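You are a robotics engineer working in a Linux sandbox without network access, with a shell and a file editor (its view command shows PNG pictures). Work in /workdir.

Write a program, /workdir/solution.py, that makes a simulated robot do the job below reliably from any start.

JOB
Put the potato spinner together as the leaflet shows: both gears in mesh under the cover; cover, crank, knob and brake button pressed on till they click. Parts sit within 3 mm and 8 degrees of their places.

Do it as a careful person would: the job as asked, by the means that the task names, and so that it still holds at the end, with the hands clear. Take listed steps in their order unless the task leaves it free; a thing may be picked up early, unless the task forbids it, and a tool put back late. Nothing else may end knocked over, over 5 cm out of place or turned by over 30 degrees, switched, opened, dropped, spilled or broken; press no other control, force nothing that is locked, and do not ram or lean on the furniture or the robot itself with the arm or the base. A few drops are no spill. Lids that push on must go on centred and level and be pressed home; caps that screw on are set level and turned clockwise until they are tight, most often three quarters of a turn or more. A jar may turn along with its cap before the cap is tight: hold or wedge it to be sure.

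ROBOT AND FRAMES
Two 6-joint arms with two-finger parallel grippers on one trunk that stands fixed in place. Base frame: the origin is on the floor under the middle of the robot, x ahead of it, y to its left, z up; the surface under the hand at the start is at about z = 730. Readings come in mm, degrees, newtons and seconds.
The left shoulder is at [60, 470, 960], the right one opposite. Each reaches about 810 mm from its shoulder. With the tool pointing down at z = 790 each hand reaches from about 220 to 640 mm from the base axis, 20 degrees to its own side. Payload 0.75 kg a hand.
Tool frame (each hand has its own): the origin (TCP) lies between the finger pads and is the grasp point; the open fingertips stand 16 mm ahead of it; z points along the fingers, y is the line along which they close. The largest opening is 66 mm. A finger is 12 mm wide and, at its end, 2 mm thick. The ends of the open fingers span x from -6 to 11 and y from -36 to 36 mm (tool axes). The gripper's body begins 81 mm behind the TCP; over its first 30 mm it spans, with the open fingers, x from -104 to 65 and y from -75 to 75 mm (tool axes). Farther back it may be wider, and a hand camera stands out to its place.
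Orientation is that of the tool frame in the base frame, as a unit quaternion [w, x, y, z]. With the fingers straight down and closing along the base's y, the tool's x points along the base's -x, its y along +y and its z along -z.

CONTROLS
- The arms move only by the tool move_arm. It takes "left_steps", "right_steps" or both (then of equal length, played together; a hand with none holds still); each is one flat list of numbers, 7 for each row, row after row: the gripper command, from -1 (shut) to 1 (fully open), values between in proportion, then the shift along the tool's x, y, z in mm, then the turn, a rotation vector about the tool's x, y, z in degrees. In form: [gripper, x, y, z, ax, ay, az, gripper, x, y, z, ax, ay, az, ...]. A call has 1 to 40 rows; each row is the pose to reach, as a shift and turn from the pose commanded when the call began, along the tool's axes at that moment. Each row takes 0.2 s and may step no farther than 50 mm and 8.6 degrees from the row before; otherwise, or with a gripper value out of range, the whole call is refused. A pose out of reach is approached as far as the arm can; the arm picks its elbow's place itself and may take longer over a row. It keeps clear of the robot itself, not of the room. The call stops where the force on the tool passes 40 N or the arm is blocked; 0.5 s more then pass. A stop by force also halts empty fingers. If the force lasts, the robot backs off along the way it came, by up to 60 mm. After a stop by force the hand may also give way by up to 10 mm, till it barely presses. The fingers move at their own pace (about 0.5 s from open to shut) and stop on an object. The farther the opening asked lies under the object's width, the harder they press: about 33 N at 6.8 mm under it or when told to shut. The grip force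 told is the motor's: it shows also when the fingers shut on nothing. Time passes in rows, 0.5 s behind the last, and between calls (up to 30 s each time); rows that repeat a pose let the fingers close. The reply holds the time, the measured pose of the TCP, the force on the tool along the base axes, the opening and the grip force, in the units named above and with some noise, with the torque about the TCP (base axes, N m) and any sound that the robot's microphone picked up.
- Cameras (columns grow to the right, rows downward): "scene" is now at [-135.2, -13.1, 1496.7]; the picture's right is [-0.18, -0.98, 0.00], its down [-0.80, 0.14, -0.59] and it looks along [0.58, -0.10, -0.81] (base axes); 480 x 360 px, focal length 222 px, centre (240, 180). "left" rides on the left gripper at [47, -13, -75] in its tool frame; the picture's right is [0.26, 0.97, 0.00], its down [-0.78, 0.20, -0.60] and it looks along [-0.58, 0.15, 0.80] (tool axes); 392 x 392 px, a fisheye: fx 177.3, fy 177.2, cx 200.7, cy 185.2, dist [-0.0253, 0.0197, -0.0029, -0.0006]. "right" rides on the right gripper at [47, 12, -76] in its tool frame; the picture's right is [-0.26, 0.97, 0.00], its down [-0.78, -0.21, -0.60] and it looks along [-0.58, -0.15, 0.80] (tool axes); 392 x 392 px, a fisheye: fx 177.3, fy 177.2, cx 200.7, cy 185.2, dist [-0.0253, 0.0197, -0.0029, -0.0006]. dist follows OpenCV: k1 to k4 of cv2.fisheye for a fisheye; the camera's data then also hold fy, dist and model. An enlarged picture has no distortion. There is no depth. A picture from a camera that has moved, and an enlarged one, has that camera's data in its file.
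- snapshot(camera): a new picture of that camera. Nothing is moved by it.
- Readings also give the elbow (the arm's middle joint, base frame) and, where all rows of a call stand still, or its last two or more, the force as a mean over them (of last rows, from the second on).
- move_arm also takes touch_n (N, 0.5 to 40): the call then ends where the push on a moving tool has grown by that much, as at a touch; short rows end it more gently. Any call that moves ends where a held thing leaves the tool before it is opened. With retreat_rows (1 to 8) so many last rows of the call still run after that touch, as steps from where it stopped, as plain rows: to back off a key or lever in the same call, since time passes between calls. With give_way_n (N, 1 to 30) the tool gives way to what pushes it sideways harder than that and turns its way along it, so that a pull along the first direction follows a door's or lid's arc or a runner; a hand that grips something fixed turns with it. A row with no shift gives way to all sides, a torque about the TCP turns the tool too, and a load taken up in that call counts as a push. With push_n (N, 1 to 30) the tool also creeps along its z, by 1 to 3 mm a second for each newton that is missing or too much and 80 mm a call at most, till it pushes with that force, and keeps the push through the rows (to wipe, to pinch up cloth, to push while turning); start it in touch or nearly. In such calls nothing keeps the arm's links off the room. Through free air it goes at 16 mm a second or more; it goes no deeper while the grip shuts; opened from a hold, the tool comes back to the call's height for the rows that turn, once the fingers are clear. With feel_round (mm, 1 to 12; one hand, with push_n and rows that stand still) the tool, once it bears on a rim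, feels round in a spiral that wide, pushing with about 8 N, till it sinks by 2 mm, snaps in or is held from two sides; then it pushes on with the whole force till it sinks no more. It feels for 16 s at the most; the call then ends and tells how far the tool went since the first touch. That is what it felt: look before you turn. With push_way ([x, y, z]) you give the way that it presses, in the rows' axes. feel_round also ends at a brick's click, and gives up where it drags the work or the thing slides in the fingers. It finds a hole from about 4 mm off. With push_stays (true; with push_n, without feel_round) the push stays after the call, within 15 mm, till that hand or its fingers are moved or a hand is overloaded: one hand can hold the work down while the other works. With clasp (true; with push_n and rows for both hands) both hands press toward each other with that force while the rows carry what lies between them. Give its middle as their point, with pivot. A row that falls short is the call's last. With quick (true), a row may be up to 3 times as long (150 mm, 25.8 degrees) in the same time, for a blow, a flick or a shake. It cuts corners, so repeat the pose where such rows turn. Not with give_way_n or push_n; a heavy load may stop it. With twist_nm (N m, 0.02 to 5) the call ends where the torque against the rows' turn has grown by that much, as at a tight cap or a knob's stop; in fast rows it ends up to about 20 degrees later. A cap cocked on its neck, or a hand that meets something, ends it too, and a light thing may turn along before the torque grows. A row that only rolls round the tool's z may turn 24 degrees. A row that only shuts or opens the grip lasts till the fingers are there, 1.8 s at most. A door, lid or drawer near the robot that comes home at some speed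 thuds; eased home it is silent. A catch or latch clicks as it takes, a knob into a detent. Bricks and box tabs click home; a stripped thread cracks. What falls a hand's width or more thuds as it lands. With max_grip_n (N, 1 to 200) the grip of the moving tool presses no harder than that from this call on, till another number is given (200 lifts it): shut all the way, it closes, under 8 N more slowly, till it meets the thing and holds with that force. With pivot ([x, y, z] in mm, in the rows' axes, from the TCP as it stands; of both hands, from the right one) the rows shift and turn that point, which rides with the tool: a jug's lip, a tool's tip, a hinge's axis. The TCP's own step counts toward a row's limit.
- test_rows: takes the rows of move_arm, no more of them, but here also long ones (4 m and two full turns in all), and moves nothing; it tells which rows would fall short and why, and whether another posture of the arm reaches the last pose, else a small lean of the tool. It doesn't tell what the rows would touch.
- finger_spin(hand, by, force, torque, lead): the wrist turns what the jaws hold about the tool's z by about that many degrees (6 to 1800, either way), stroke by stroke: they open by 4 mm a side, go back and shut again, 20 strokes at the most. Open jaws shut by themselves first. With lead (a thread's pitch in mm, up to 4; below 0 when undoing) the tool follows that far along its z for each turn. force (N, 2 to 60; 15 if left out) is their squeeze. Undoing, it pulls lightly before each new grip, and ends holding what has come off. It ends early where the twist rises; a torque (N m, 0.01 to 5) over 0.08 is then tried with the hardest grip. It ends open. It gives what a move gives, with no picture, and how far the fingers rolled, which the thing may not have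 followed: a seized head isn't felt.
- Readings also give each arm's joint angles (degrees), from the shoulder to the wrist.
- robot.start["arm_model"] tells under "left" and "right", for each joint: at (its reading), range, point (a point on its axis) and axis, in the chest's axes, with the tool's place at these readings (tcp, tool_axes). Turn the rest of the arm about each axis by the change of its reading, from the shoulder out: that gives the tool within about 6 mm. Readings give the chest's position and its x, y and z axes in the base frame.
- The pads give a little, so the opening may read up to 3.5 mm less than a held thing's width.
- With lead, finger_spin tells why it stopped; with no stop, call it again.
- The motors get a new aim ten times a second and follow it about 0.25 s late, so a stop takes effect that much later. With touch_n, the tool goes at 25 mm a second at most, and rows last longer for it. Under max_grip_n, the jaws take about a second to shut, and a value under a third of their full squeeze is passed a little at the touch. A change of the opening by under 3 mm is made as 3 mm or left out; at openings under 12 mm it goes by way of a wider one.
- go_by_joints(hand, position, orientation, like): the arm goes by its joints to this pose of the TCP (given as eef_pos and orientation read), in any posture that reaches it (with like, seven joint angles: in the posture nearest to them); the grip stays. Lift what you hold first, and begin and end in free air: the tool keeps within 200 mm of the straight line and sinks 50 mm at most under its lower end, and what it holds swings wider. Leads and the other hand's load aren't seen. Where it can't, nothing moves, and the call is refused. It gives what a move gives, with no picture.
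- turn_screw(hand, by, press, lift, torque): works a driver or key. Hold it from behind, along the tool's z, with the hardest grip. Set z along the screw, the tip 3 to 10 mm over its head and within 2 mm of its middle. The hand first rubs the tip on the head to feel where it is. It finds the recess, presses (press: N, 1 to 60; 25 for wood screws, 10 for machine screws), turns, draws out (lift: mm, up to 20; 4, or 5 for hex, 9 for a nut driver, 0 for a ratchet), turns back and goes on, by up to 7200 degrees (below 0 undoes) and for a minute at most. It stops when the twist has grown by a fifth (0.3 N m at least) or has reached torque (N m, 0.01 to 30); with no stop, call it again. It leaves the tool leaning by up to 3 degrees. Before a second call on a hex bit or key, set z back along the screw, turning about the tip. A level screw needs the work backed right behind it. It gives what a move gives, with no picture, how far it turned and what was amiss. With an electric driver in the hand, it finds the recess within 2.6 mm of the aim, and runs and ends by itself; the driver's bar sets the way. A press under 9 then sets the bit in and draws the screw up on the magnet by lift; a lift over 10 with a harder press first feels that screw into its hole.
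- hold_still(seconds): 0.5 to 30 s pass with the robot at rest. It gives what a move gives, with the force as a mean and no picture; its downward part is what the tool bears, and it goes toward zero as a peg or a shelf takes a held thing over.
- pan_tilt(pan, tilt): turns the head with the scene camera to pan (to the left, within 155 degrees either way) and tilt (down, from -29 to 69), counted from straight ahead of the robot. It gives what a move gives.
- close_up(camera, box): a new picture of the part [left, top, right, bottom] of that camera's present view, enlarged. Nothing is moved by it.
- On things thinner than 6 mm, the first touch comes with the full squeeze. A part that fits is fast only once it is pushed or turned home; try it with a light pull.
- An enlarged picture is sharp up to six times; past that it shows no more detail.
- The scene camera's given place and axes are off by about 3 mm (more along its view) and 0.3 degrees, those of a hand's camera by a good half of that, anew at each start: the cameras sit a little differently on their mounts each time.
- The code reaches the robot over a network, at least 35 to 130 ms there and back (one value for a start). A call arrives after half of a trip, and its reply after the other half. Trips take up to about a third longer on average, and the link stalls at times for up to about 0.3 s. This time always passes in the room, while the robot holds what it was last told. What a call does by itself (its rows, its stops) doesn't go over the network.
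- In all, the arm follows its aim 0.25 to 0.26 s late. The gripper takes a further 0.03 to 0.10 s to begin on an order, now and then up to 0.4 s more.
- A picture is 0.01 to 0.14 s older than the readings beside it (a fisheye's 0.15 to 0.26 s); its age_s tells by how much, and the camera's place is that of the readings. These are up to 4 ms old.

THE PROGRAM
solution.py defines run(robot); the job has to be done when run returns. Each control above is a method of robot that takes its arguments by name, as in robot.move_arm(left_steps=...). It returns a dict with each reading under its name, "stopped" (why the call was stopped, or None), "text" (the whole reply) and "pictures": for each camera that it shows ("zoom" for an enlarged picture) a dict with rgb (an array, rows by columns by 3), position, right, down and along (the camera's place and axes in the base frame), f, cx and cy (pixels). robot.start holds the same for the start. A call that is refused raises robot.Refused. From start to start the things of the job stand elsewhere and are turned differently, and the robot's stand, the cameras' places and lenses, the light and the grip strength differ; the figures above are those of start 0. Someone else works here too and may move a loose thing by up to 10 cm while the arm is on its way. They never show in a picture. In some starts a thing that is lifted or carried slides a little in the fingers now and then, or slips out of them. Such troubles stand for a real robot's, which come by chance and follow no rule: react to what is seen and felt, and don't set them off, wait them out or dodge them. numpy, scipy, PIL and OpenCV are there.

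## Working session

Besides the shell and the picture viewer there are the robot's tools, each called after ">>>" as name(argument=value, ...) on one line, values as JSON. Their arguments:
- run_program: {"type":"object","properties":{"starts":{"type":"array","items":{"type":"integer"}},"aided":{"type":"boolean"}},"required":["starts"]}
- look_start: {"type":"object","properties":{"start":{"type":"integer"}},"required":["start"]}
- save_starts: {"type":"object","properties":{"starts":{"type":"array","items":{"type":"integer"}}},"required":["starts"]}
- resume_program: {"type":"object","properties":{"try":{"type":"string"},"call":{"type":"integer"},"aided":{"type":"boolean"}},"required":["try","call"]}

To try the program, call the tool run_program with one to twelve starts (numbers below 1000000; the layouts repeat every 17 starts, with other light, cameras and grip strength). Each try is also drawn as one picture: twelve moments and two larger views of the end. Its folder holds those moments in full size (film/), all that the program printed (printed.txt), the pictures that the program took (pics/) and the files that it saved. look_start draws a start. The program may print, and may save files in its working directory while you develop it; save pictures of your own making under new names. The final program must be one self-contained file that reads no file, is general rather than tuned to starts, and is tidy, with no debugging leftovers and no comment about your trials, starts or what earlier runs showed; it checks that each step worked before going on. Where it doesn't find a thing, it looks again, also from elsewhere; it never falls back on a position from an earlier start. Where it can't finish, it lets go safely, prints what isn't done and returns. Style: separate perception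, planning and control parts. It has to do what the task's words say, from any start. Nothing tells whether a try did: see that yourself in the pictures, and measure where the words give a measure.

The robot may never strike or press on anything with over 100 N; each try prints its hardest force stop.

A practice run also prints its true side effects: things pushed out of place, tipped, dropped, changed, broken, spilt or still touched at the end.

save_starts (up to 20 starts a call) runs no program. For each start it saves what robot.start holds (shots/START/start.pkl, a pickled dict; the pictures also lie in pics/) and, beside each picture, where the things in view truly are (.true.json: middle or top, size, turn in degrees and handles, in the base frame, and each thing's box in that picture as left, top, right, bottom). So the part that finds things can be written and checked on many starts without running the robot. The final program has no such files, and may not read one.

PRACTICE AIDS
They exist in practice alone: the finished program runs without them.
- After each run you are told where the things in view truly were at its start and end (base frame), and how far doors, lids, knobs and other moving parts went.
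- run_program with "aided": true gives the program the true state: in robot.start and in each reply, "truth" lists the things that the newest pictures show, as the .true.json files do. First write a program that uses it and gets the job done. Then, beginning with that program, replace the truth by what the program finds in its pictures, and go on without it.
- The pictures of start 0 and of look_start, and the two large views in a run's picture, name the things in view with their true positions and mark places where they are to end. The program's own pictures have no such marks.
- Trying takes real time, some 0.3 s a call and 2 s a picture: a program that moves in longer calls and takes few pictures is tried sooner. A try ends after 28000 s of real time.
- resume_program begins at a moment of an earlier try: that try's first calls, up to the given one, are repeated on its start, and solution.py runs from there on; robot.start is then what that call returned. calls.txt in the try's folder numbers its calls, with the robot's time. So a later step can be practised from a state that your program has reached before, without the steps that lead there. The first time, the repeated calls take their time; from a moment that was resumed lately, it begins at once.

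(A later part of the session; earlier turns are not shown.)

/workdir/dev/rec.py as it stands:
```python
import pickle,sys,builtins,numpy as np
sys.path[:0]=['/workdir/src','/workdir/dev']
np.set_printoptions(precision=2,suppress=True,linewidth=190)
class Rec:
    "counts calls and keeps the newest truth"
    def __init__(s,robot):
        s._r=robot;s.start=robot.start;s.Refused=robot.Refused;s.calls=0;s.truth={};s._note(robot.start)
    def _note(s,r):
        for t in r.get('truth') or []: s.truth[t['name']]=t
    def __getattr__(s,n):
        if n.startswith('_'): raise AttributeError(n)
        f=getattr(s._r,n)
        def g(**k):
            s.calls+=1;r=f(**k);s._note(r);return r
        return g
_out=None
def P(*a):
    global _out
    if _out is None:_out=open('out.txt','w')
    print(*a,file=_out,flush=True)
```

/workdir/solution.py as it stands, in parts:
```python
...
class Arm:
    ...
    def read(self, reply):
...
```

```bash
cd /workdir; cat src/d_parts.py src/i_plan.py
```

```text
from b_shapes import *
# ============================================================================
# The kit: its parts, how they can be held and where each one belongs
# ============================================================================

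TABLE = 730.0
PLATFORM_EDGE, PLATFORM_TOP = 182.0, 835.0
PLATFORM_BLOCK = Shape(prism(oblong(300, 600), TABLE, PLATFORM_TOP)), shift(PLATFORM_EDGE - 300)
WIDEST = 66.0
DOWN = turn(y=180)
FINGERTIP = np.array([1.5, 0.0, 16.0])
TILTS = np.arange(-40, 41, 10.0)


def finger_shape(gap, margin=0.0):
    """Both fingers in the tool's frame."""
    def ring(half_width, thickness, x, setback, z, side):
        return oblong(half_width + margin, thickness / 2 + margin) + [x, side * (gap / 2 + setback + thickness / 2)], z
    tip = FINGERTIP[2] + margin
    return Shape(*[loft(ring(24, 22, 0, 4, -75, side), ring(28, 22, 0, 4, -48, side), ring(6, 1.5, FINGERTIP[0], 0, tip, side),
                        ring(-margin, -2 * margin, FINGERTIP[0], 0, tip, side)) for side in (1, -1)])


class Grip:
    """The fingers close across `width` mm round the z axis of `frame`, with their lowest corner at its origin.
    A makeshift grip serves only to move the part about on the table."""

    def __init__(self, frame, width, azimuths, tilts=TILTS, cost=0.0, makeshift=False):
        self.width, self.opening, self.cost, self.makeshift = width, min(WIDEST, width + 14), cost + makeshift, makeshift
        self.holds = np.array([frame @ self._hold(azimuth, tilt) for azimuth in azimuths for tilt in tilts])

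    @staticmethod
    def _hold(azimuth, tilt):
        rise = 5 * abs(np.cos(np.radians(tilt))) + 6 * abs(np.sin(np.radians(tilt)))
        return shift(z=rise) @ turn(z=azimuth) @ turn(y=-tilt) @ DOWN @ shift(*(5 * UP - FINGERTIP))


class Part:
    """`period` is the turn after which it fits again (0: any turn). `rest` is its pose when it lies on the table.
    Teeth and spokes look the same after each `pitch` degrees, so that only the `key`, a square, tells how it is turned.
    A grip may `squeeze` it to that share of its width."""

    def __init__(self, name, shape, period, grips, colour=None, rest=np.eye(4), hull=None, key=None, pitch=None, squeeze=None):
        self.name, self.shape, self.period, self.grips, self.colour, self.rest = name, shape, period, grips, colour, rest
        self.hull, self.key, self.pitch = hull or shape, key, pitch
        self.held = [shape, Shape(*[rings * [1, squeeze, 1] for rings in shape.lofts])] if squeeze else [shape]
        self.skin = self.hull.skin(max(4.0, self.hull.radius / 10))
        self.twins = np.array([turn(z=angle) for angle in np.arange(0, 360, period or 15)])
        self.ways = [(grip, hold) for grip in grips for hold in grip.holds]
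        self.middle = apply(rest, self.hull.middle) * [1, 1, 0]
        self.radius = np.linalg.norm((apply(rest, self.hull.points) - self.middle)[:, :2], axis=1).max()
        self.lies = rest[2, 2] < 0.5
        self.stands = [turn(z=angle) @ shift(*-self.middle) @ rest for angle in np.arange(0, 360 if self.lies else period or 1, 15)]
        self.stands += [np.eye(4)] * int(self.lies)

    def twin(self, frame, like):
        """Of the poses in which the part fits as it does in `frame`, the one turned most like another."""
        relative = frame[:3, :3].T @ like[:3, :3]
        angle = np.degrees(np.arctan2(relative[1, 0] - relative[0, 1], relative[0, 0] + relative[1, 1]))
        return frame @ turn(z=angle - wrap(angle, self.period) if self.period else angle)


def square_post(half_width, bottom, top, chamfer):
    side = oblong(1, 1)
    return loft((side * half_width, bottom), (side * half_width, top - 2), (side * (half_width - chamfer), top), (side * 0, top))


def pin(radius, bottom, top, at):
    return lathe((radius, bottom), (radius, top - 1.2), (radius - 1.3, top), (0, top), at=at, sides=24)


GEAR_SPAN, CRANK_SPAN, SOCKET, HANDLE = 45.8, 46.0, (-12.05, -62.1), (-56.1, 0)
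BOWL_RIM = (92.0, 94.0)

SPINDLE = Shape(lathe((11.5, 2.3), (11.5, 77.6), (6.1, 77.6), (6.1, 89.5), (0, 89.5)), square_post(4.1, 89.5, 104, 1.25))
BASKET_WALL = lathe((68.4, 0), (70.4, 0), (80, 70), (76.5, 70), (68.4, 0), sides=48)
BASKET_FLOOR = [*(lathe((r + 2.5, 2.3), (r - 2.5, 2.3)) for r in 23.2 + 9.9 * np.arange(5)),
                *(apply(turn(z=angle), loft((oblong(66, 2.1), 2.3), (oblong(0, 0), 2.3))) for angle in range(0, 180, 30))]
BOWL_FLOOR = [lathe((76.2, 2.5), (64.4, 2.5), sides=64), lathe((15.2, 5), (15.2, 11), (4, 11), (4, 18), (1.3, 21.2), (0, 21.2))]
COVER_OUTLINE = pear_outline(38.5, 23.6, GEAR_SPAN)
CRANK_SECTION = rounded(5.4, 7.8, 1.2)
GEAR_POST = [lathe((9.9, 9.8), (9.9, 21), (0, 21)), square_post(6, 21, 34, 1.4)]
LARGE_TEETH = gear_outline(24, [(27.1, 1.9), (30, 1.65), (32, 0.63)], 7.5)
SMALL_TEETH = gear_outline(12, [(12.05, 1.81), (15, 1.59), (17, 0.6)])

BOWL = Part("bowl", Shape(*BOWL_FLOOR, lathe(BOWL_RIM, (90, 94), sides=64)), 0, [Grip(shift(0, 88.6, 72) @ turn(x=-6), 3, (0, 180))],
            hull=Shape(*BOWL_FLOOR, lathe((80, 0), (82, 0), BOWL_RIM, (90, 94), (80, 0), sides=48)))
BASKET = Part("basket", Shape(BASKET_WALL, *SPINDLE.lofts, *BASKET_FLOOR), 90, [Grip(shift(z=56), 23, range(0, 90, 15))],
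              hull=Shape(BASKET_WALL, *SPINDLE.lofts, lathe((0, 0), (69, 0), (69, 2.3), (0, 2.3))),
              key=Shape(SPINDLE.lofts[1]), pitch=30)
LID = Part("lid", Shape(
    lathe((6.5, -2.1), (95, -2.1), (95, 0), (11.8, 0), (11.8, 3), (6.5, 3), (6.5, -2.1), sides=64),
    lathe((86, -13), (88, -13), (88, -2.1), sides=64),
    lathe((11.9, 0), (11.9, 3.3), (0, 3.3), at=(GEAR_SPAN, 0)), pin(3.95, 3.3, 22.2, (GEAR_SPAN, 0)),
    lathe((12.8, 0), (12.8, 9.6), (9.6, 9.6), (9.6, 0.1), (0, 0.1), at=SOCKET), prism(oblong(5.4, 24.6), 0, 24.5, at=HANDLE)),
    360, [Grip(shift(*HANDLE, 4), 11, (90, 270)), Grip(shift(*HANDLE, 5), 49, (0, 180), cost=2.5),
          Grip(shift(*SOCKET, 1), 25.5, range(0, 360, 30), cost=5)], rest=shift(z=13))
SMALL_GEAR = Part("small gear", Shape(
    prism(SMALL_TEETH, 0, 9.7), loft((circle(9.93), 9.7), (circle(9.93), 16), (square(4.29), 16), (square(4.29), 9.7))),
    90, [Grip(shift(z=1), 33, (15, 45, 75))], colour="yellow", key=Shape(loft((oblong(4.29, 4.29), 16), (oblong(4.29, 4.29), 2))), pitch=30)
LARGE_GEAR = Part("large gear", Shape(prism(LARGE_TEETH, 0, 9.8), *GEAR_POST),
                  90, [Grip(shift(z=11.5), 20, range(0, 90, 15))], colour="orange", key=Shape(GEAR_POST[1]), pitch=15)
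COVER = Part("cover", Shape(loft((COVER_OUTLINE, 0), (COVER_OUTLINE, 24), (unit(COVER_OUTLINE) * 10.8, 24), (unit(COVER_OUTLINE) * 10.8, 22))),
             360, [Grip(shift(-43, 0, 5), 53.5, (0, 180)), Grip(shift(24.6, 0, 17), 28, (90, 270), makeshift=True)],
             colour="teal", squeeze=0.955)
CRANK = Part("crank", Shape(
    lathe((0, 0), (13, 0), (13, 15), (12.05, 16), (0, 16)),
    apply(shift(z=6.2) @ turn(y=90), loft((CRANK_SECTION, 8), (CRANK_SECTION, 40), (CRANK_SECTION * 0.85, CRANK_SPAN))),
    lathe((0, 0), (8.9, 0), (8.9, 12), (0, 12), at=(CRANK_SPAN, 0)), pin(4, 12, 28.1, (CRANK_SPAN, 0))),
    360, [Grip(shift(z=3), 26, (-15, 0, 15, 165, 180, 195)),
          Grip(shift(CRANK_SPAN, 0, 16), 8, range(0, 360, 30), makeshift=True)], colour="black")
KNOB = Part("knob", Shape(lathe((4.5, 12), (4.5, 1.05), (5.6, 0), (10.96, 0), (10.96, 17.3), (13.5, 23.8), (13.5, 30), (10, 34), (0, 34))),
            0, [Grip(shift(z=19.5), 27, (0,), np.arange(-100, 101, 10.0)),
                Grip(shift(z=17) @ turn(y=84) @ shift(z=-6), 34, (90, 270), makeshift=True)],
            colour="teal", rest=shift(z=12.7) @ turn(y=-84) @ shift(z=-17))
BUTTON = Part("brake button", Shape(lathe((0, 0), (9, 0), (9, 11), (12, 11), (12, 22), (9, 24), (0, 24))),
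              0, [Grip(shift(z=11), 24, (0,))], colour="red")
STRADDLE = Grip(shift(z=22), 27, (-20, 0, 20, 160, 180, 200))
PARTS = [BOWL, BASKET, LID, SMALL_GEAR, LARGE_GEAR, COVER, CRANK, KNOB, BUTTON]


class Step:
    """A part goes onto its base at `seat`, and engages `entry` mm above that. It clicks when it is pressed at `spot`;
    `slant` leans that press along the base's -x, so that a long lever pries nothing off."""

    def __init__(self, part, base, seat, entry, spot=None, slant=0.0):
        self.part, self.base, self.seat, self.entry, self.spot, self.slant = part, base, seat, entry, spot, slant


LEAFLET = [Step(BASKET, BOWL, shift(z=11), 10),
           Step(LID, BASKET, shift(z=88), 21),
           Step(SMALL_GEAR, BASKET, shift(z=91), 13),
           Step(LARGE_GEAR, LID, shift(GEAR_SPAN, 0, 3.2), 18.8),
           Step(COVER, LID, shift(GEAR_SPAN, 0, 0), 15.5, spot=(-25, 0, 24)),
           Step(CRANK, LARGE_GEAR, shift(z=22), 12, spot=(0, 0, 16)),
           Step(KNOB, CRANK, shift(CRANK_SPAN, 0, 12), 16, spot=(2.5, 0, 34), slant=0.4),
           Step(BUTTON, LID, shift(*SOCKET, 0), 9.6, spot=(0, 0, 24))]
from f_space import *
# ============================================================================
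# Planning: which hand takes which part, how, and where it goes
# ============================================================================

HOVER = 60.0
REGRIP = 2.5


class Move:
    """An arm takes a part at `source` by `hold` and sets it down at `goal`, which is a stop on the way unless `final`."""

    def __init__(self, side, source, grip, hold, goal, final, cost):
        self.side, self.source, self.grip, self.hold, self.goal, self.final, self.cost = side, source, grip, hold, goal, final, cost


def hold_costs(linkages, relief, part, frames):
    """For each pose of the part, arm and way to hold it: the least trouble, and the twin pose that has it."""
    twins = np.asarray(frames)[:, None, None] @ part.twins[:, None]
    costs = np.stack([np.concatenate([trouble(linkage, relief, twins @ grip.holds, grip.opening, HOVER) + grip.cost
                                      for grip in part.grips], axis=-1) for linkage in linkages.values()], axis=1)
    return costs.min(axis=2), costs.argmin(axis=2)


def next_move(linkages, part, frame, goals, relief, goal_relief=None, whim=0.0):
    """The first move on the easiest way to one of the goals, with up to two regrips. `whim` adds chance to the choice."""
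    taking, twins = hold_costs(linkages, relief, part, [frame])
    taking += whim * np.random.default_rng().random(taking.shape)
    ending, end_twins = hold_costs(linkages, goal_relief or relief, part, goals)
    ending[..., [grip.makeshift for grip, _ in part.ways]] = np.inf
    stops = free_stops(linkages, relief, part) if np.min(taking + ending) > REGRIP + whim else []
    if stops:
        stopping, stop_twins = hold_costs(linkages, relief, part, stops)
        ahead = ending.min(axis=0)
        for _ in range(2):
            by_stop = stopping + REGRIP + np.min(stopping + ahead, axis=(1, 2), keepdims=True)
            ahead = np.minimum(ahead, by_stop.min(axis=0))
        ending, end_twins = np.r_[ending, by_stop], np.r_[end_twins, stop_twins]
    total = taking + ending
    end, arm, way = np.unravel_index(total.argmin(), total.shape)
    if np.isinf(total.min()):
        return None
    return Move(list(linkages)[arm], frame @ part.twins[twins[0, arm, way]], *part.ways[way],
                [*goals, *stops][end] @ part.twins[end_twins[end, arm, way]], end < len(goals), total.min())


def poke(linkage, relief, point):
    """The easiest pose in which the shut fingers press on a point, the corner that touches it, and the trouble."""
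    turns = [(azimuth, tilt) for azimuth in range(0, 360, 15) for tilt in TILTS]
    corners = [shift(*FINGERTIP) @ shift(5 * np.sign(tilt)) for _, tilt in turns]
    tools = np.array([shift(*point) @ turn(z=azimuth) @ turn(y=-tilt) @ DOWN @ inverse(corner)
                      for (azimuth, tilt), corner in zip(turns, corners)])
    cost = trouble(linkage, relief, raised(tools, 2), 0, HOVER) + (linkage.joints(tools)[:, 5] / 120) ** 2
    return tools[cost.argmin()], corners[cost.argmin()], cost.min()


def free_stops(linkages, relief, part, count=9):
    """Poses in which the part can be set down on free table, spread over the area that the arms reach."""
    points = np.mgrid[250:640:15, -450:450:15].reshape(2, -1).T.astype(float)
    room, inset = relief.room(points), relief.inset(points)
    reach = np.array([np.linalg.norm(points - linkage.shoulder[:2], axis=1) for linkage in linkages.values()])
    merit = np.minimum(np.minimum(room, inset - 15) - part.radius, 50) - np.maximum(reach.max(axis=0) - 600, 0) / 8
    merit[(room < part.radius + 12) | (inset < min(part.radius + 25, 80))] = -np.inf
    stops = []
    while count and np.isfinite(merit.max()):
        point, count = points[merit.argmax()], count - 1
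        merit[np.linalg.norm(points - point, axis=1) < 70] = -np.inf
        stops += [shift(*point, TABLE) @ stand for stand in part.stands]
    return stops


def vantage(linkage, relief, point, distance, roll=0.0, tilt=0.0):
    """A pose from which the hand's camera sees a point, as near to that roll and tilt as is easy."""
    turns = [(azimuth, lean) for azimuth in range(0, 360, 15) for lean in range(0, 51, 10)]
    tools = np.array([shift(*point) @ turn(z=azimuth) @ turn(y=-lean) @ DOWN @ shift(-10, 0, -distance) for azimuth, lean in turns])
    cost = trouble(linkage, relief, tools, WIDEST, 0)
    cost += ((linkage.joints(tools)[:, 5] - roll) / 30) ** 2 + ((np.array(turns)[:, 1] - tilt) / 15) ** 2
    cost[relief.clearance(relief.doubtful, tools, FINGERTIP[None]) < 15] = np.inf
    return tools[cost.argmin()] if np.isfinite(cost.min()) else None


def seats(bowl):
    """Where every part belongs when the bowl is at this pose."""
    frames = {BOWL: bowl}
    for step in LEAFLET:
        frames[step.part] = frames[step.base] @ step.seat
    return frames


def easiest_heading(linkages, places, site):
    """The direction in which the finished spinner should point, for all steps to be easy."""
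    headings = np.arange(0, 360, 10.0)
    layouts = [seats(shift(*site) @ turn(z=angle)) for angle in headings]
    total = np.zeros(len(headings))
    for part in PARTS[1:]:
        if part in places:
            taking = hold_costs(linkages, None, part, [places[part]])[0]
            ending = hold_costs(linkages, None, part, [layout[part] for layout in layouts])[0]
            regrip = taking.min() + REGRIP * (5 if part is LID else 1.4)
            total += np.minimum(np.min(np.minimum(taking, regrip) + ending, axis=(1, 2)), 50)
    return headings[np.argmin(total + 0.5 * (np.roll(total, 1) + np.roll(total, -1)))]


def gap_to(part, frame, points):
    """The free width between a part and a spinner that stands at these points."""
    skin = apply(frame, part.skin[::3])[:, :2]
    return np.linalg.norm(np.asarray(points)[..., None, :2] - skin, axis=-1).min(axis=-1) - LID.radius


def best_site(linkages, relief, places, fixed):
    """Where to build: within easy reach of both arms, and with few parts to be moved and none of the fixed ones."""
    points = np.r_[places[BOWL][None, :2, 3], np.mgrid[320:600:10, -160:160:10].reshape(2, -1).T]
    inset = relief.inset(points)
    cost = np.where(inset > 75, 1 + np.maximum(110 - inset, 0) / 15, np.inf)
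    cost[0] = 0
    for linkage in linkages.values():
        cost += (np.maximum(np.linalg.norm(points - linkage.shoulder[:2], axis=1) - 575, 0) / 42) ** 2
    for part in PARTS[1:]:
        if part in places:
            gap = gap_to(part, places[part], points)
            if part in fixed:
                cost[1:] += np.where(gap[1:] < 18, np.inf, np.clip((35 - gap[1:]) / 20, 0, 1))
            else:
                cost += 1.8 * np.clip((55 - gap) / 30, 0, 1)
    return np.r_[points[cost.argmin()], TABLE]


def in_the_way(linkages, table, part, frame, spinner):
    """Whether a part must go before the spinner, a list of parts with their poses, is built."""
    gap = gap_to(part, frame, spinner[0][1][:3, 3])
    if not 22 < gap < 110:
        return gap <= 22
    free, beside = (hold_costs(linkages, Relief(things, table), part, [frame])[0].min() for things in ([], spinner))
    return beside > free + (0.9 if part in (CRANK, KNOB) else REGRIP)
```

```bash
cd /workdir; cat src/g_survey.py src/f_space.py
```

```text
from g_sight import *
# ============================================================================
# Perception: finding parts whose places are not known
# ============================================================================

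CELL = 3.0
GROUND = np.dstack(np.mgrid[195:740:CELL, -540:540:CELL])
SEARCH_ORDER = [LID, BASKET, BOWL, COVER, LARGE_GEAR, SMALL_GEAR, KNOB, BUTTON, CRANK]
HUES = {"red": (0, 12, 0.25), "orange": (25, 11, 0.5), "yellow": (52, 18, 0.18), "teal": (170, 16, 0.38)}


def colour_masks(view, colour):
    """Which pixels have a part's colour, and which ones show bare table: it is light, and never warm in colour."""
    rgb = cv2.GaussianBlur(view.rgb, (0, 0), 0.7)
    hue, saturation, value = np.moveaxis(cv2.cvtColor(rgb.astype(np.float32) / 255, cv2.COLOR_RGB2HSV), -1, 0)
    span = 2 * int(0.05 * view.focal[0]) + 1
    light = cv2.GaussianBlur(cv2.morphologyEx(value, cv2.MORPH_CLOSE, np.ones((span, span))), (0, 0), 2)
    marked = dark = value < 0.75 * light
    if colour != "black":
        centre, spread, least = HUES[colour]
        marked = (np.abs(wrap(hue - centre)) < spread) & (saturation > least) & (value > 0.08)
    bare = (rgb[..., 1:].mean(axis=2) >= rgb[..., 0]) & (value > 0.5 * np.median(light)) & ~dark & ~marked
    return np.dstack([marked, bare]).astype(np.float32)


def disc_sum(image, radius):
    size = 2 * int(round(radius / CELL)) + 1
    return cv2.filter2D(image, -1, cv2.getStructuringElement(cv2.MORPH_ELLIPSE, (size, size)).astype(np.float32))


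def colour_merits(view, part, others, level):
    """For each cell of the ground, how much of the part's colour it has in it, less the clutter round it."""
    points = np.dstack([GROUND, np.full(GROUND.shape[:2], level + 12)])
    pixels = view.project(points)
    seen = view.shows(pixels) & ~view.hidden(points.reshape(-1, 3), others).reshape(GROUND.shape[:2])
    marked, bare = np.moveaxis(view.sample(colour_masks(view, part.colour), pixels), -1, 0)
    layers = np.dstack([marked * seen, (1 - bare) * seen, np.ones_like(marked)])
    inner = disc_sum(layers, 0.55 * part.radius)
    ring = disc_sum(layers, part.radius + 22) - disc_sum(layers, part.radius + 10)
    return inner[..., 0] / inner[..., 2] * (1 - 2 * ring[..., 1] / ring[..., 2])


def bare_table(view, kit):
    """The points of the ground that have the colour of the table among the points of the kit."""
    points = np.dstack([GROUND, np.full(GROUND.shape[:2], TABLE)])
    pixels = view.project(points)
    rgb = view.sample(cv2.GaussianBlur(view.rgb, (0, 0), 0.8), pixels).astype(float) + 1
    tint, light = (rgb[..., 2] - rgb[..., 0]) / (rgb[..., 2] + rgb[..., 0]), rgb.mean(axis=2)
    among = np.all((GROUND > kit[:, :2].min(axis=0)) & (GROUND < kit[:, :2].max(axis=0)), axis=2)
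    like = (np.abs(tint - np.median(tint[among])) < 0.045) & (light > 0.65 * np.median(light[among]))
    return GROUND[like & view.shows(pixels) & (GROUND[..., 0] < kit[:, 0].max())]


def outline_merits(view, part, level):
    """For each cell of the ground, how well the part's contour would lie on edges if it stood there."""
    merits = np.zeros(GROUND.shape[:2])
    for strip in np.array_split(np.arange(GROUND.shape[1]), 6):
        guesses = np.tile(shift(z=level) @ part.rest, (len(GROUND), len(strip), 1, 1))
        guesses[..., :2, 3] += GROUND[:, strip]
        typical = guesses[len(GROUND) // 2, len(strip) // 2]
        merits[:, strip] = 2 * rate(view, part.shape, typical, guesses.reshape(-1, 4, 4)).reshape(len(GROUND), -1)
    return merits


def prospects(view, part, others, level=TABLE):
    """The few points on a level at which the view is most likely to show the part."""
    merits = colour_merits(view, part, others, level) if part.colour else outline_merits(view, part, level)
    for shape, frame in others:
        merits[np.linalg.norm(GROUND - apply(frame, shape.middle)[:2], axis=2) < shape.radius * (part.colour is None)] = 0
    points = []
    while len(points) < 4 and merits.max() > 0.15:
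        point = GROUND[np.unravel_index(merits.argmax(), merits.shape)]
        merits[np.linalg.norm(GROUND - point, axis=2) < part.radius + 10] = 0
        points.append(np.r_[point, level])
    return points


def colour_share(fit, part, points, others, layer=0):
    """The share of the visible ones of these points that have the part's colour, or else that of bare table (`layer` 1)."""
    pixels = fit.view.project(points[~fit.view.hidden(points, others)])
    return fit.view.sample(colour_masks(fit.view, part.colour), pixels[None])[0, :, layer].mean() if len(pixels) else 0.0


def recognise(camera, part, point, others):
    """The best fit of the part near a point, in a close-up; its score is lowered where it is hidden or of the wrong colour.
    Off the table, the part may be perched on something and lean."""
    perched = point[2] > TABLE
    guesses = [shift(*point) @ turn(z=angle) @ stand for stand in part.stands for angle in (0, 7.5)]
    view = camera.close_up(apply(guesses[0], part.shape.points), 35)
    if perched:
        leans = [np.r_[0, 0, height, lean, 0] for height in (2, 16) for lean in (np.zeros(2), *circle(14, 5))]
        guesses = [nudged(guess, lean) for guess in guesses[::1 if part.pitch else 2] for lean in leans]
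    doubt = camera.doubt + 6 * perched
    prior = leeway(8, 2 + doubt, doubt, 8 if part.period or part.lies else 0.1)
    fit = search(view, part.shape, guesses, 12 + part.radius / 4, prior, others, tries=12 if perched else 6)
    fit.frame = keyed(view, part, fit.frame, others)
    fit.score *= min(1.0, 0.4 + 0.75 * fit.share)
    if part.colour:
        fit.score *= min(1.0, 0.4 + colour_share(fit, part, apply(fit.frame, part.skin), others))
    if part.colour and not perched:
        ring = apply(fit.frame, part.shape.middle) + np.c_[circle(part.radius + 12), np.zeros(32)]
        fit.score *= min(1.0, 0.4 + colour_share(fit, part, ring, others, layer=1))
    dev.recognised(camera, part, view, fit, others)  # dev
    return fit


def find(camera, part, points, others):
    """The pose of the part if it stands at one of these points, or None. The clear bowl has fainter edges than the rest."""
    frame, score = None, 0.5 if part.name == BOWL.name else 0.63
    for point in points:
        fit = recognise(camera, part, point, others)
        if fit.score > score:
            frame, score = fit.frame, fit.score
        if fit.score > 0.72:
            break
    return frame
from d_parts import *
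from e_linkage import *
# ============================================================================
# Planning: free space, postures and paths
# ============================================================================

GRIPPER = Shape(prism(oblong(32, 75), -100, -72, at=(-3, 0)), prism(oblong(14, 30), -95, -70, at=(52, 0)),
                prism(oblong(38, 28), -140, -90, at=(-72, 0)), prism(oblong(36, 40), -215, -100)).skin(15.0)
MAP_CELL, MAP_CORNER, MAP_SIZE = 2.0, np.array([0.0, -760.0]), (460, 760)
CLUTTER = 70.0


def cells_of(points):
    cells = np.round((np.asarray(points)[..., :2] - MAP_CORNER) / MAP_CELL).astype(np.int32)
    return np.clip(cells, 0, np.array(MAP_SIZE, np.int32) - 1)


def disc(radius):
    return cv2.getStructuringElement(cv2.MORPH_ELLIPSE, (2 * int(radius / MAP_CELL) + 1,) * 2)


def depths(mask):
    return cv2.distanceTransform(np.uint8(mask), cv2.DIST_L2, 3) * MAP_CELL


class Table:
    """The area that is known to be table with nothing on it but the kit, and how high the unknown may stand round it.
    What hides the table from the `eye` may hang nearer to it. `snags` are poses in which the tool has met something."""

    def __init__(self, kit, bare, eye):
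        hull = np.zeros(MAP_SIZE, np.uint8)
        cv2.fillConvexPoly(hull, cv2.convexHull(cells_of(kit))[:, 0, ::-1], 1)
        self.area, self.snags = hull.copy(), []
        self.area[tuple(cells_of(bare).T)] = 1
        self.area = cv2.morphologyEx(cv2.morphologyEx(self.area, cv2.MORPH_CLOSE, np.ones((3, 3))), cv2.MORPH_OPEN, disc(36)) | hull
        nearer = 0.75 * CLUTTER / (eye[2] - TABLE)
        drawn_in = np.c_[(1 - nearer) * np.eye(2), nearer * (eye[:2] - MAP_CORNER)[::-1] / MAP_CELL]
        free = self.area & cv2.warpAffine(self.area, drawn_in, MAP_SIZE[::-1], flags=cv2.INTER_NEAREST) | hull
        behind = np.cumsum(hull, axis=0) >= np.maximum(hull.sum(axis=0), 1)
        self.unknown = TABLE + np.clip(depths(1 - free) * np.where(behind, 3, 2), 0, np.where(behind, 280, CLUTTER))


class Relief:
    """A map of how high some things, pairs of a part and its pose, stand on the table."""

    def __init__(self, things, table):
        heights = np.full(MAP_SIZE, TABLE, np.float32)
        triangles = np.concatenate([np.zeros((0, 3, 3)), *(apply(frame, part.hull.triangles) for part, frame in things)])
        tops, corners = triangles[:, :, 2].max(axis=1), np.ascontiguousarray(cells_of(triangles)[..., ::-1])
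        for index in np.argsort(tops):
            cv2.fillConvexPoly(heights, corners[index], float(tops[index]))
        heights[:int(PLATFORM_EDGE / MAP_CELL)] = PLATFORM_TOP
        self.table, self.bare, self.near, self.wide = table, heights, cv2.dilate(heights, disc(5)), cv2.dilate(heights, disc(14))
        self.doubtful = np.maximum(cv2.dilate(self.wide, disc(12)), table.unknown)

    def room(self, points):
        """How far points are from the nearest thing."""
        return depths(self.bare <= TABLE)[tuple(cells_of(points).T)]

    def inset(self, points):
        """How far points are inside the area that is known to be table."""
        return depths(self.table.area)[tuple(cells_of(points).T)]

    def clearance(self, heights, tools, points):
        """For each pose of the tool, how far the lowest of the points that ride with it is above a map."""
        lowest = []
        for some in np.array_split(tools, 1 + len(tools) // 100):
            moved = points @ np.swapaxes(some[:, :3, :3], 1, 2) + some[:, None, :3, 3]
            cells = cells_of(moved)
            lowest.append((moved[..., 2] - heights[cells[..., 0], cells[..., 1]]).min(axis=1))
        return np.concatenate(lowest)


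def strain(linkage, tools):
    """How awkward poses are for an arm; infinite where it cannot take them."""
    waist, shoulder, elbow, forearm, pitch, roll = np.moveaxis(linkage.joints(tools), -1, 0)
    cost = 0.0
    for angle, least, easy, high, most in ((shoulder, -70, -40, 55, 66), (elbow, 36, 60, 150, 170), (pitch, 20, 40, 105, 120),
                                           (forearm, -150, -80, 80, 150), (roll, -166, -140, 140, 166), (waist, -120, -100, 100, 120)):
        excess = np.maximum(0, np.maximum((easy - angle) / (easy - least), (angle - high) / (most - high)))
        cost = cost + np.where(excess > 1, np.inf, 2 * excess ** 2)
    return cost


def raised(tools, height):
    return shift(z=height) @ tools


def trouble(linkage, relief, tools, opening, lift):
    """How hard it is to come down by `lift` to each of these poses with the fingers so far open."""
    cost = np.maximum(strain(linkage, tools), strain(linkage, raised(tools, lift)))
    cost += (np.degrees(np.arccos(np.clip(-tools[..., 2, 2], -1, 1))) / 28) ** 2
    cost[np.abs(tools[..., 2, 1]) > 0.15] = np.inf
    open_to = cost < 12
    cost[~open_to] = np.inf
    if relief is None or not open_to.any():
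        return cost
    tools, fingers = tools[open_to], finger_shape(opening).skin(7.0)
    upper = np.r_[GRIPPER, fingers[fingers[:, 2] < -25]]
    blocked = relief.clearance(relief.near, tools, np.r_[GRIPPER, fingers]) < -2
    tight = np.clip(8 - relief.clearance(relief.wide, tools, GRIPPER), 0, 12) / 3
    doubt = np.clip(15 - relief.clearance(relief.doubtful, tools, upper), 0, 45) / 15
    doubt += np.clip(-relief.clearance(relief.table.unknown, tools, GRIPPER), 0, 30) / 8
    for snag in relief.table.snags:
        near = np.linalg.norm(tools[:, :3, 3] - snag[:3, 3], axis=1) < 35
        doubt += near * 4 * np.exp(16 * (tools[:, :3, 2] @ snag[:3, 2] - 1))
    cost[open_to] += np.where(blocked, np.inf, tight + doubt)
    return cost


def within_reach(linkage, tool):
    """The pose, drawn in toward the shoulder as far as is needed to keep the elbow bent."""
    x, y, z = tool[:3, 3] - linkage.hand * tool[:3, 2] - linkage.shoulder
    share = min(1.0, np.sqrt(max(0.0, (0.97 * (linkage.upper + linkage.fore)) ** 2 - z * z)) / np.hypot(x, y))
    return shift(x * (share - 1), y * (share - 1)) @ tool


def route(linkage, relief, start, goal, riders):
    """Joint angles that lead from one pose up, over the things and down to another."""
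    def climb(tool, height):
        steps = np.linspace(0, max(0.0, height - tool[2, 3]), 5)[1:]
        return [linkage.joints(tool)] + [linkage.joints(within_reach(linkage, raised(tool, step))) for step in steps if step > 0]

    for height in min(start[2, 3], goal[2, 3]) + np.arange(0, 330, 20):
        up, down = climb(start, height), climb(goal, height)[::-1]
        tools = linkage.tool(np.linspace(up[-1], down[0], 24))
        if relief.clearance(relief.doubtful, tools, riders).min() > 22 or height > 1030:
            break
    return up[1:] + down
```

```bash
cd /workdir; cp -r src src_033; python dev/build.py dev; python -c "import ast;ast.parse(open('solution.py').read())"; wc -l solution.py; cat dev/build.py; cat dev/st.py; cat dev/hooks.py
```

```text
1955 solution.py
"build.py [dev]: concatenates src into solution.py; with 'dev' the logging lines stay in"
import re,sys
ORDER='a_geometry d0_rig b_shapes d_parts c_fit g_sight g_survey e_linkage f_space i_plan h_arm j_hand k_job'.split()
import os
dev='dev' in sys.argv;body=[];imports=set()
for n in ORDER:
    if not os.path.exists('/workdir/src/%s.py'%n):continue
    lines=[]
    for l in open('/workdir/src/%s.py'%n).read().split('\n'):
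        if re.match(r'from [a-z]0?_\w+ import \*',l) or l.startswith('import hooks'):continue
        if re.match(r'(import|from) ',l):imports.add(l);continue
        if l.endswith('# dev') and not dev:continue
        lines.append(l)
    body.append('\n'.join(lines).strip('\n'))
std=sorted(i for i in imports if i.split()[1] in('re','copy','itertools','contextlib'));rest=sorted(imports-set(std),key=lambda l:(l.startswith('from'),l))
head=open('/workdir/src/header.txt').read()+'\n'+'\n'.join(std)+'\n\n'+'\n'.join(rest)+'\n\n'
text=head+'\n\n\n'.join(body)+'\n'
if dev:
    text='import os;os.environ["OMP_NUM_THREADS"]=os.environ["OPENBLAS_NUM_THREADS"]="1"\n'+text+'''
import sys,types;sys.path.insert(0,'/workdir/dev');cv2.setNumThreads(1)
_m=types.ModuleType('whole');_m.__dict__.update(globals())
for _n in %r+['whole']:sys.modules[_n]=_m
for _v in list(globals().values()):
    if isinstance(_v,type) and _v.__module__==__name__:_v.__module__='whole'
import hooks as dev,rec,traceback
_run=run
def run(robot):
    dev.R=rec.Rec(robot)
    try:%s
    except Exception:rec.P(traceback.format_exc());raise
    finally:dev.close()
'''%(ORDER,'exec(%r,globals())'%open(sys.argv[2]).read() if len(sys.argv)>2 else '_run(dev.R)')
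open('/workdir/solution.py','w').write(text)
"st.py RUN: statistics of a batch"
import sys,glob,re,numpy as np,collections
np.set_printoptions(precision=1,suppress=True,linewidth=200)
num=lambda s:np.array([float(x) for x in s.split()])
ins=collections.defaultdict(list);held=collections.defaultdict(list);rev=collections.defaultdict(list);gate=collections.defaultdict(list);down=collections.defaultdict(list)
ENTRY={'basket':10,'lid':21,'small gear':13,'large gear':18.8,'cover':15.5,'crank':12,'knob':16.8,'brake button':9.55}
for f in sorted(glob.glob('/workdir/runs/%s_*/out.txt'%sys.argv[1])):
    first=False;desc=[]
    for l in open(f):
        m=re.match(r'MOVE ([a-z ]+?) (left|right)',l)
        if m:part=m[1]
        m=re.match(r'\s+down \[(.*?)\]',l)
        if m:down[part].append(num(m[1]))
        if l.startswith('   gap'):first=True
        m=re.match(r'\d+ . held ([a-z ]+) v\d+ score (\S+).* d \[(.*?)\]',l)
        if m:
            if first:held[m[1]].append(np.r_[float(m[2])*10,num(m[3])])
            first=False
        m=re.match(r'\s+\. \d+ \[(.*?)\]',l)
        if m:desc.append(num(m[1]))
        elif 'INSERTED' not in l and 'held' not in l and '!' not in l:desc=[]
        m=re.match(r'\s+INSERTED ([a-z ]+) \[(.*?)\]',l)
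        if m:
            ins[m[1]].append(num(m[2]));d=[x for x in desc if -x[2]<ENTRY[m[1]]+1]
            if d:gate[m[1]].append(np.hypot(*d[0][:2]))
            desc=[]
        m=re.match(r'\s+REVIEW ([a-z ]+) \[(.*?)\]',l)
        if m:rev[m[1]].append(num(m[2]))
for p in ENTRY:
    h=np.array(held[p]);i=np.array(ins[p]);ok=i[i[:,2]<5];r=np.array(rev[p]);d=np.array(down[p])
    print('%-12s'%p,'n',len(i),'fail',len(i)-len(ok),'score',np.percentile(h[:,0],[0,50]),'held dz %.1f+-%.1f'%(h[:,3].mean(),h[:,3].std()),'dxy max %.1f'%np.hypot(h[:,1],h[:,2]).max(),'ins z %.1f+-%.1f'%(ok[:,2].mean(),ok[:,2].std()),'rev z %.1f+-%.1f'%(r[:,2].mean(),r[:,2].std()),'down z',np.percentile(d[:,2],[0,50,100]),'xy %.1f'%np.hypot(d[:,0],d[:,1]).max())
    print('     gate',np.sort(gate[p]))
import sys,re,time,pickle,glob,numpy as np,cv2
from rec import P
verbose=False;count=0;base=0;pictures=True;R=None;trace=[]
def call(): return R.calls+base if R else 0
def moved(arm):
    r=arm.reply;extra=[l for l in r['text'].split('\n') if not re.match(r'(time_s|left[_ ]|right[_ ]|chest|head pan|truth)',l)]
    trace.append((call(),arm.side,r['time_s'],arm.tool[:3,3],arm.joints,arm.force,arm.gap,arm.lag.copy()))
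    if verbose: P('   ',call(),arm.side[0],arm.tool[:3,3].round(1),'F',arm.force.round(0),'gap',arm.gap,'lag',arm.lag.round(1),*extra)
    elif extra: P('   !',call(),arm.side[0],arm.tool[:3,3].round(0),'F',arm.force.round(0),*extra)
def note(*a): P(*a)
def descending(arm,miss): P('      .',call(),miss.round(1),'F',arm.force.round(0),'b %.0f'%arm.bearing)
def show(label,view,*items,hidden=()):
    global count
    if not pictures: return ''
    from dbg import draw,Image
    count+=1
    Image.fromarray(draw(view,list(items),1.3,label='%d %s'%(count,label),rot=view.eye[2]<1400,hidden=hidden)).save('v%03d.jpg'%count,quality=88)
    return 'v%d'%count
def located(hand,thing,frame,view,fit,others):
    from world import fmt,difference
    P(call(),hand.arm.side[0],'sight',thing.name,show(thing.name+' %.2f'%fit.score,view,(thing.shape,fit.frame),hidden=others),'score %.2f n %d share %.2f'%(fit.score,fit.count,fit.share),fmt(fit.frame),'d',difference(fit.frame,frame).round(1))
def learnt(hand,found):
    from world import fmt
    P('      ->',fmt(found),'err',hand.camera.errors.round(1))
def held(hand,view,fit):
    from world import fmt,difference
    P(call(),hand.arm.side[0],'held',hand.load.name,show('held %.2f'%fit.score,view,(hand.load.shape,fit.frame)),'score %.2f n %d'%(fit.score,fit.count),fmt(fit.frame),'d',difference(fit.frame,hand.carried).round(1),'gap',hand.arm.gap)
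def recognised(camera,part,view,fit,others):
    from world import fmt
    P(call(),camera.name,'recognise',part.name,show(part.name+' %.2f'%fit.score,view,(part.shape,fit.frame),hidden=others),'score %.2f n %d share %.2f'%(fit.score,fit.count,fit.share),fmt(fit.frame))
def overview(job,view): P(call(),'LOOK',show('overview',view),'t %.0f cpu %.0f'%(trace[-1][2] if trace else 0,time.process_time()))
def truths(parts):
    from world import NAMES
    return ' | '.join('%s %s y%d t%d z%d'%(p.name,[round(x) for x in t['centre'][:2]],t['yaw'],t['tilt'],t['foot_top_z'][0]) for n,p in NAMES.items() if p in parts for t in [R.truth.get(n)] if t)
_last={}
def surveyed(job):
    from world import NAMES,tpose,PARTS,length,fmt,wrap,twist
    b=job.bench
    for n,p in NAMES.items():
        t=R.truth.get(n)
        if p in b.built[1:]:continue
        if p not in b.places:P('   MISSING',p.name,truths([p]))
        elif t:
            T=tpose(t);d=(b.places[p]-T)[:2,3]
            if length(d)>14 or t['tilt']>5 and not p.lies:P('   OFF',p.name,fmt(b.places[p]),'truth',truths([p]))
def planned(part,m):
    from world import fmt
    P('MOVE',part.name,*([m.side,'final' if m.final else 'stop','w%d'%m.grip.width,'%.1f'%m.cost,fmt(m.source@m.hold),'>',fmt(m.goal@m.hold)] if m else ['NONE']))
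def reviewed(job,step,miss): P('   REVIEW',step.part.name,miss.round(1),truths(job.bench.built))
def setback(job,s):
    from world import PARTS
    P('SETBACK',call(),s,'||',truths(PARTS))
def checkpoint(job,step):
    import d_parts
    class K(pickle.Pickler):
        def persistent_id(s,o):
            if o is R: return 'robot'
            if isinstance(o,d_parts.Part): return o.name
    K(open('ck%d.pkl'%call(),'wb')).dump(job);P('== checkpoint',call(),step and step.part.name,[p.name for p in job.clicked])
def restore(folder,n):
    import d_parts
    global base
    base=n
    class U(pickle.Unpickler):
        def persistent_load(s,k): return R if k=='robot' else {p.name:p for p in d_parts.PARTS}[k]
    return U(open('/workdir/runs/%s/ck%d.pkl'%(folder,n),'rb')).load()
def close(): pickle.dump(trace,open('trace.pkl','wb'));P('END',call(),'t %.0f cpu %.0f'%(trace[-1][2],time.process_time()),'MB',__import__('resource').getrusage(0).ru_maxrss//1024,truths(list(__import__('world').PARTS)))
```

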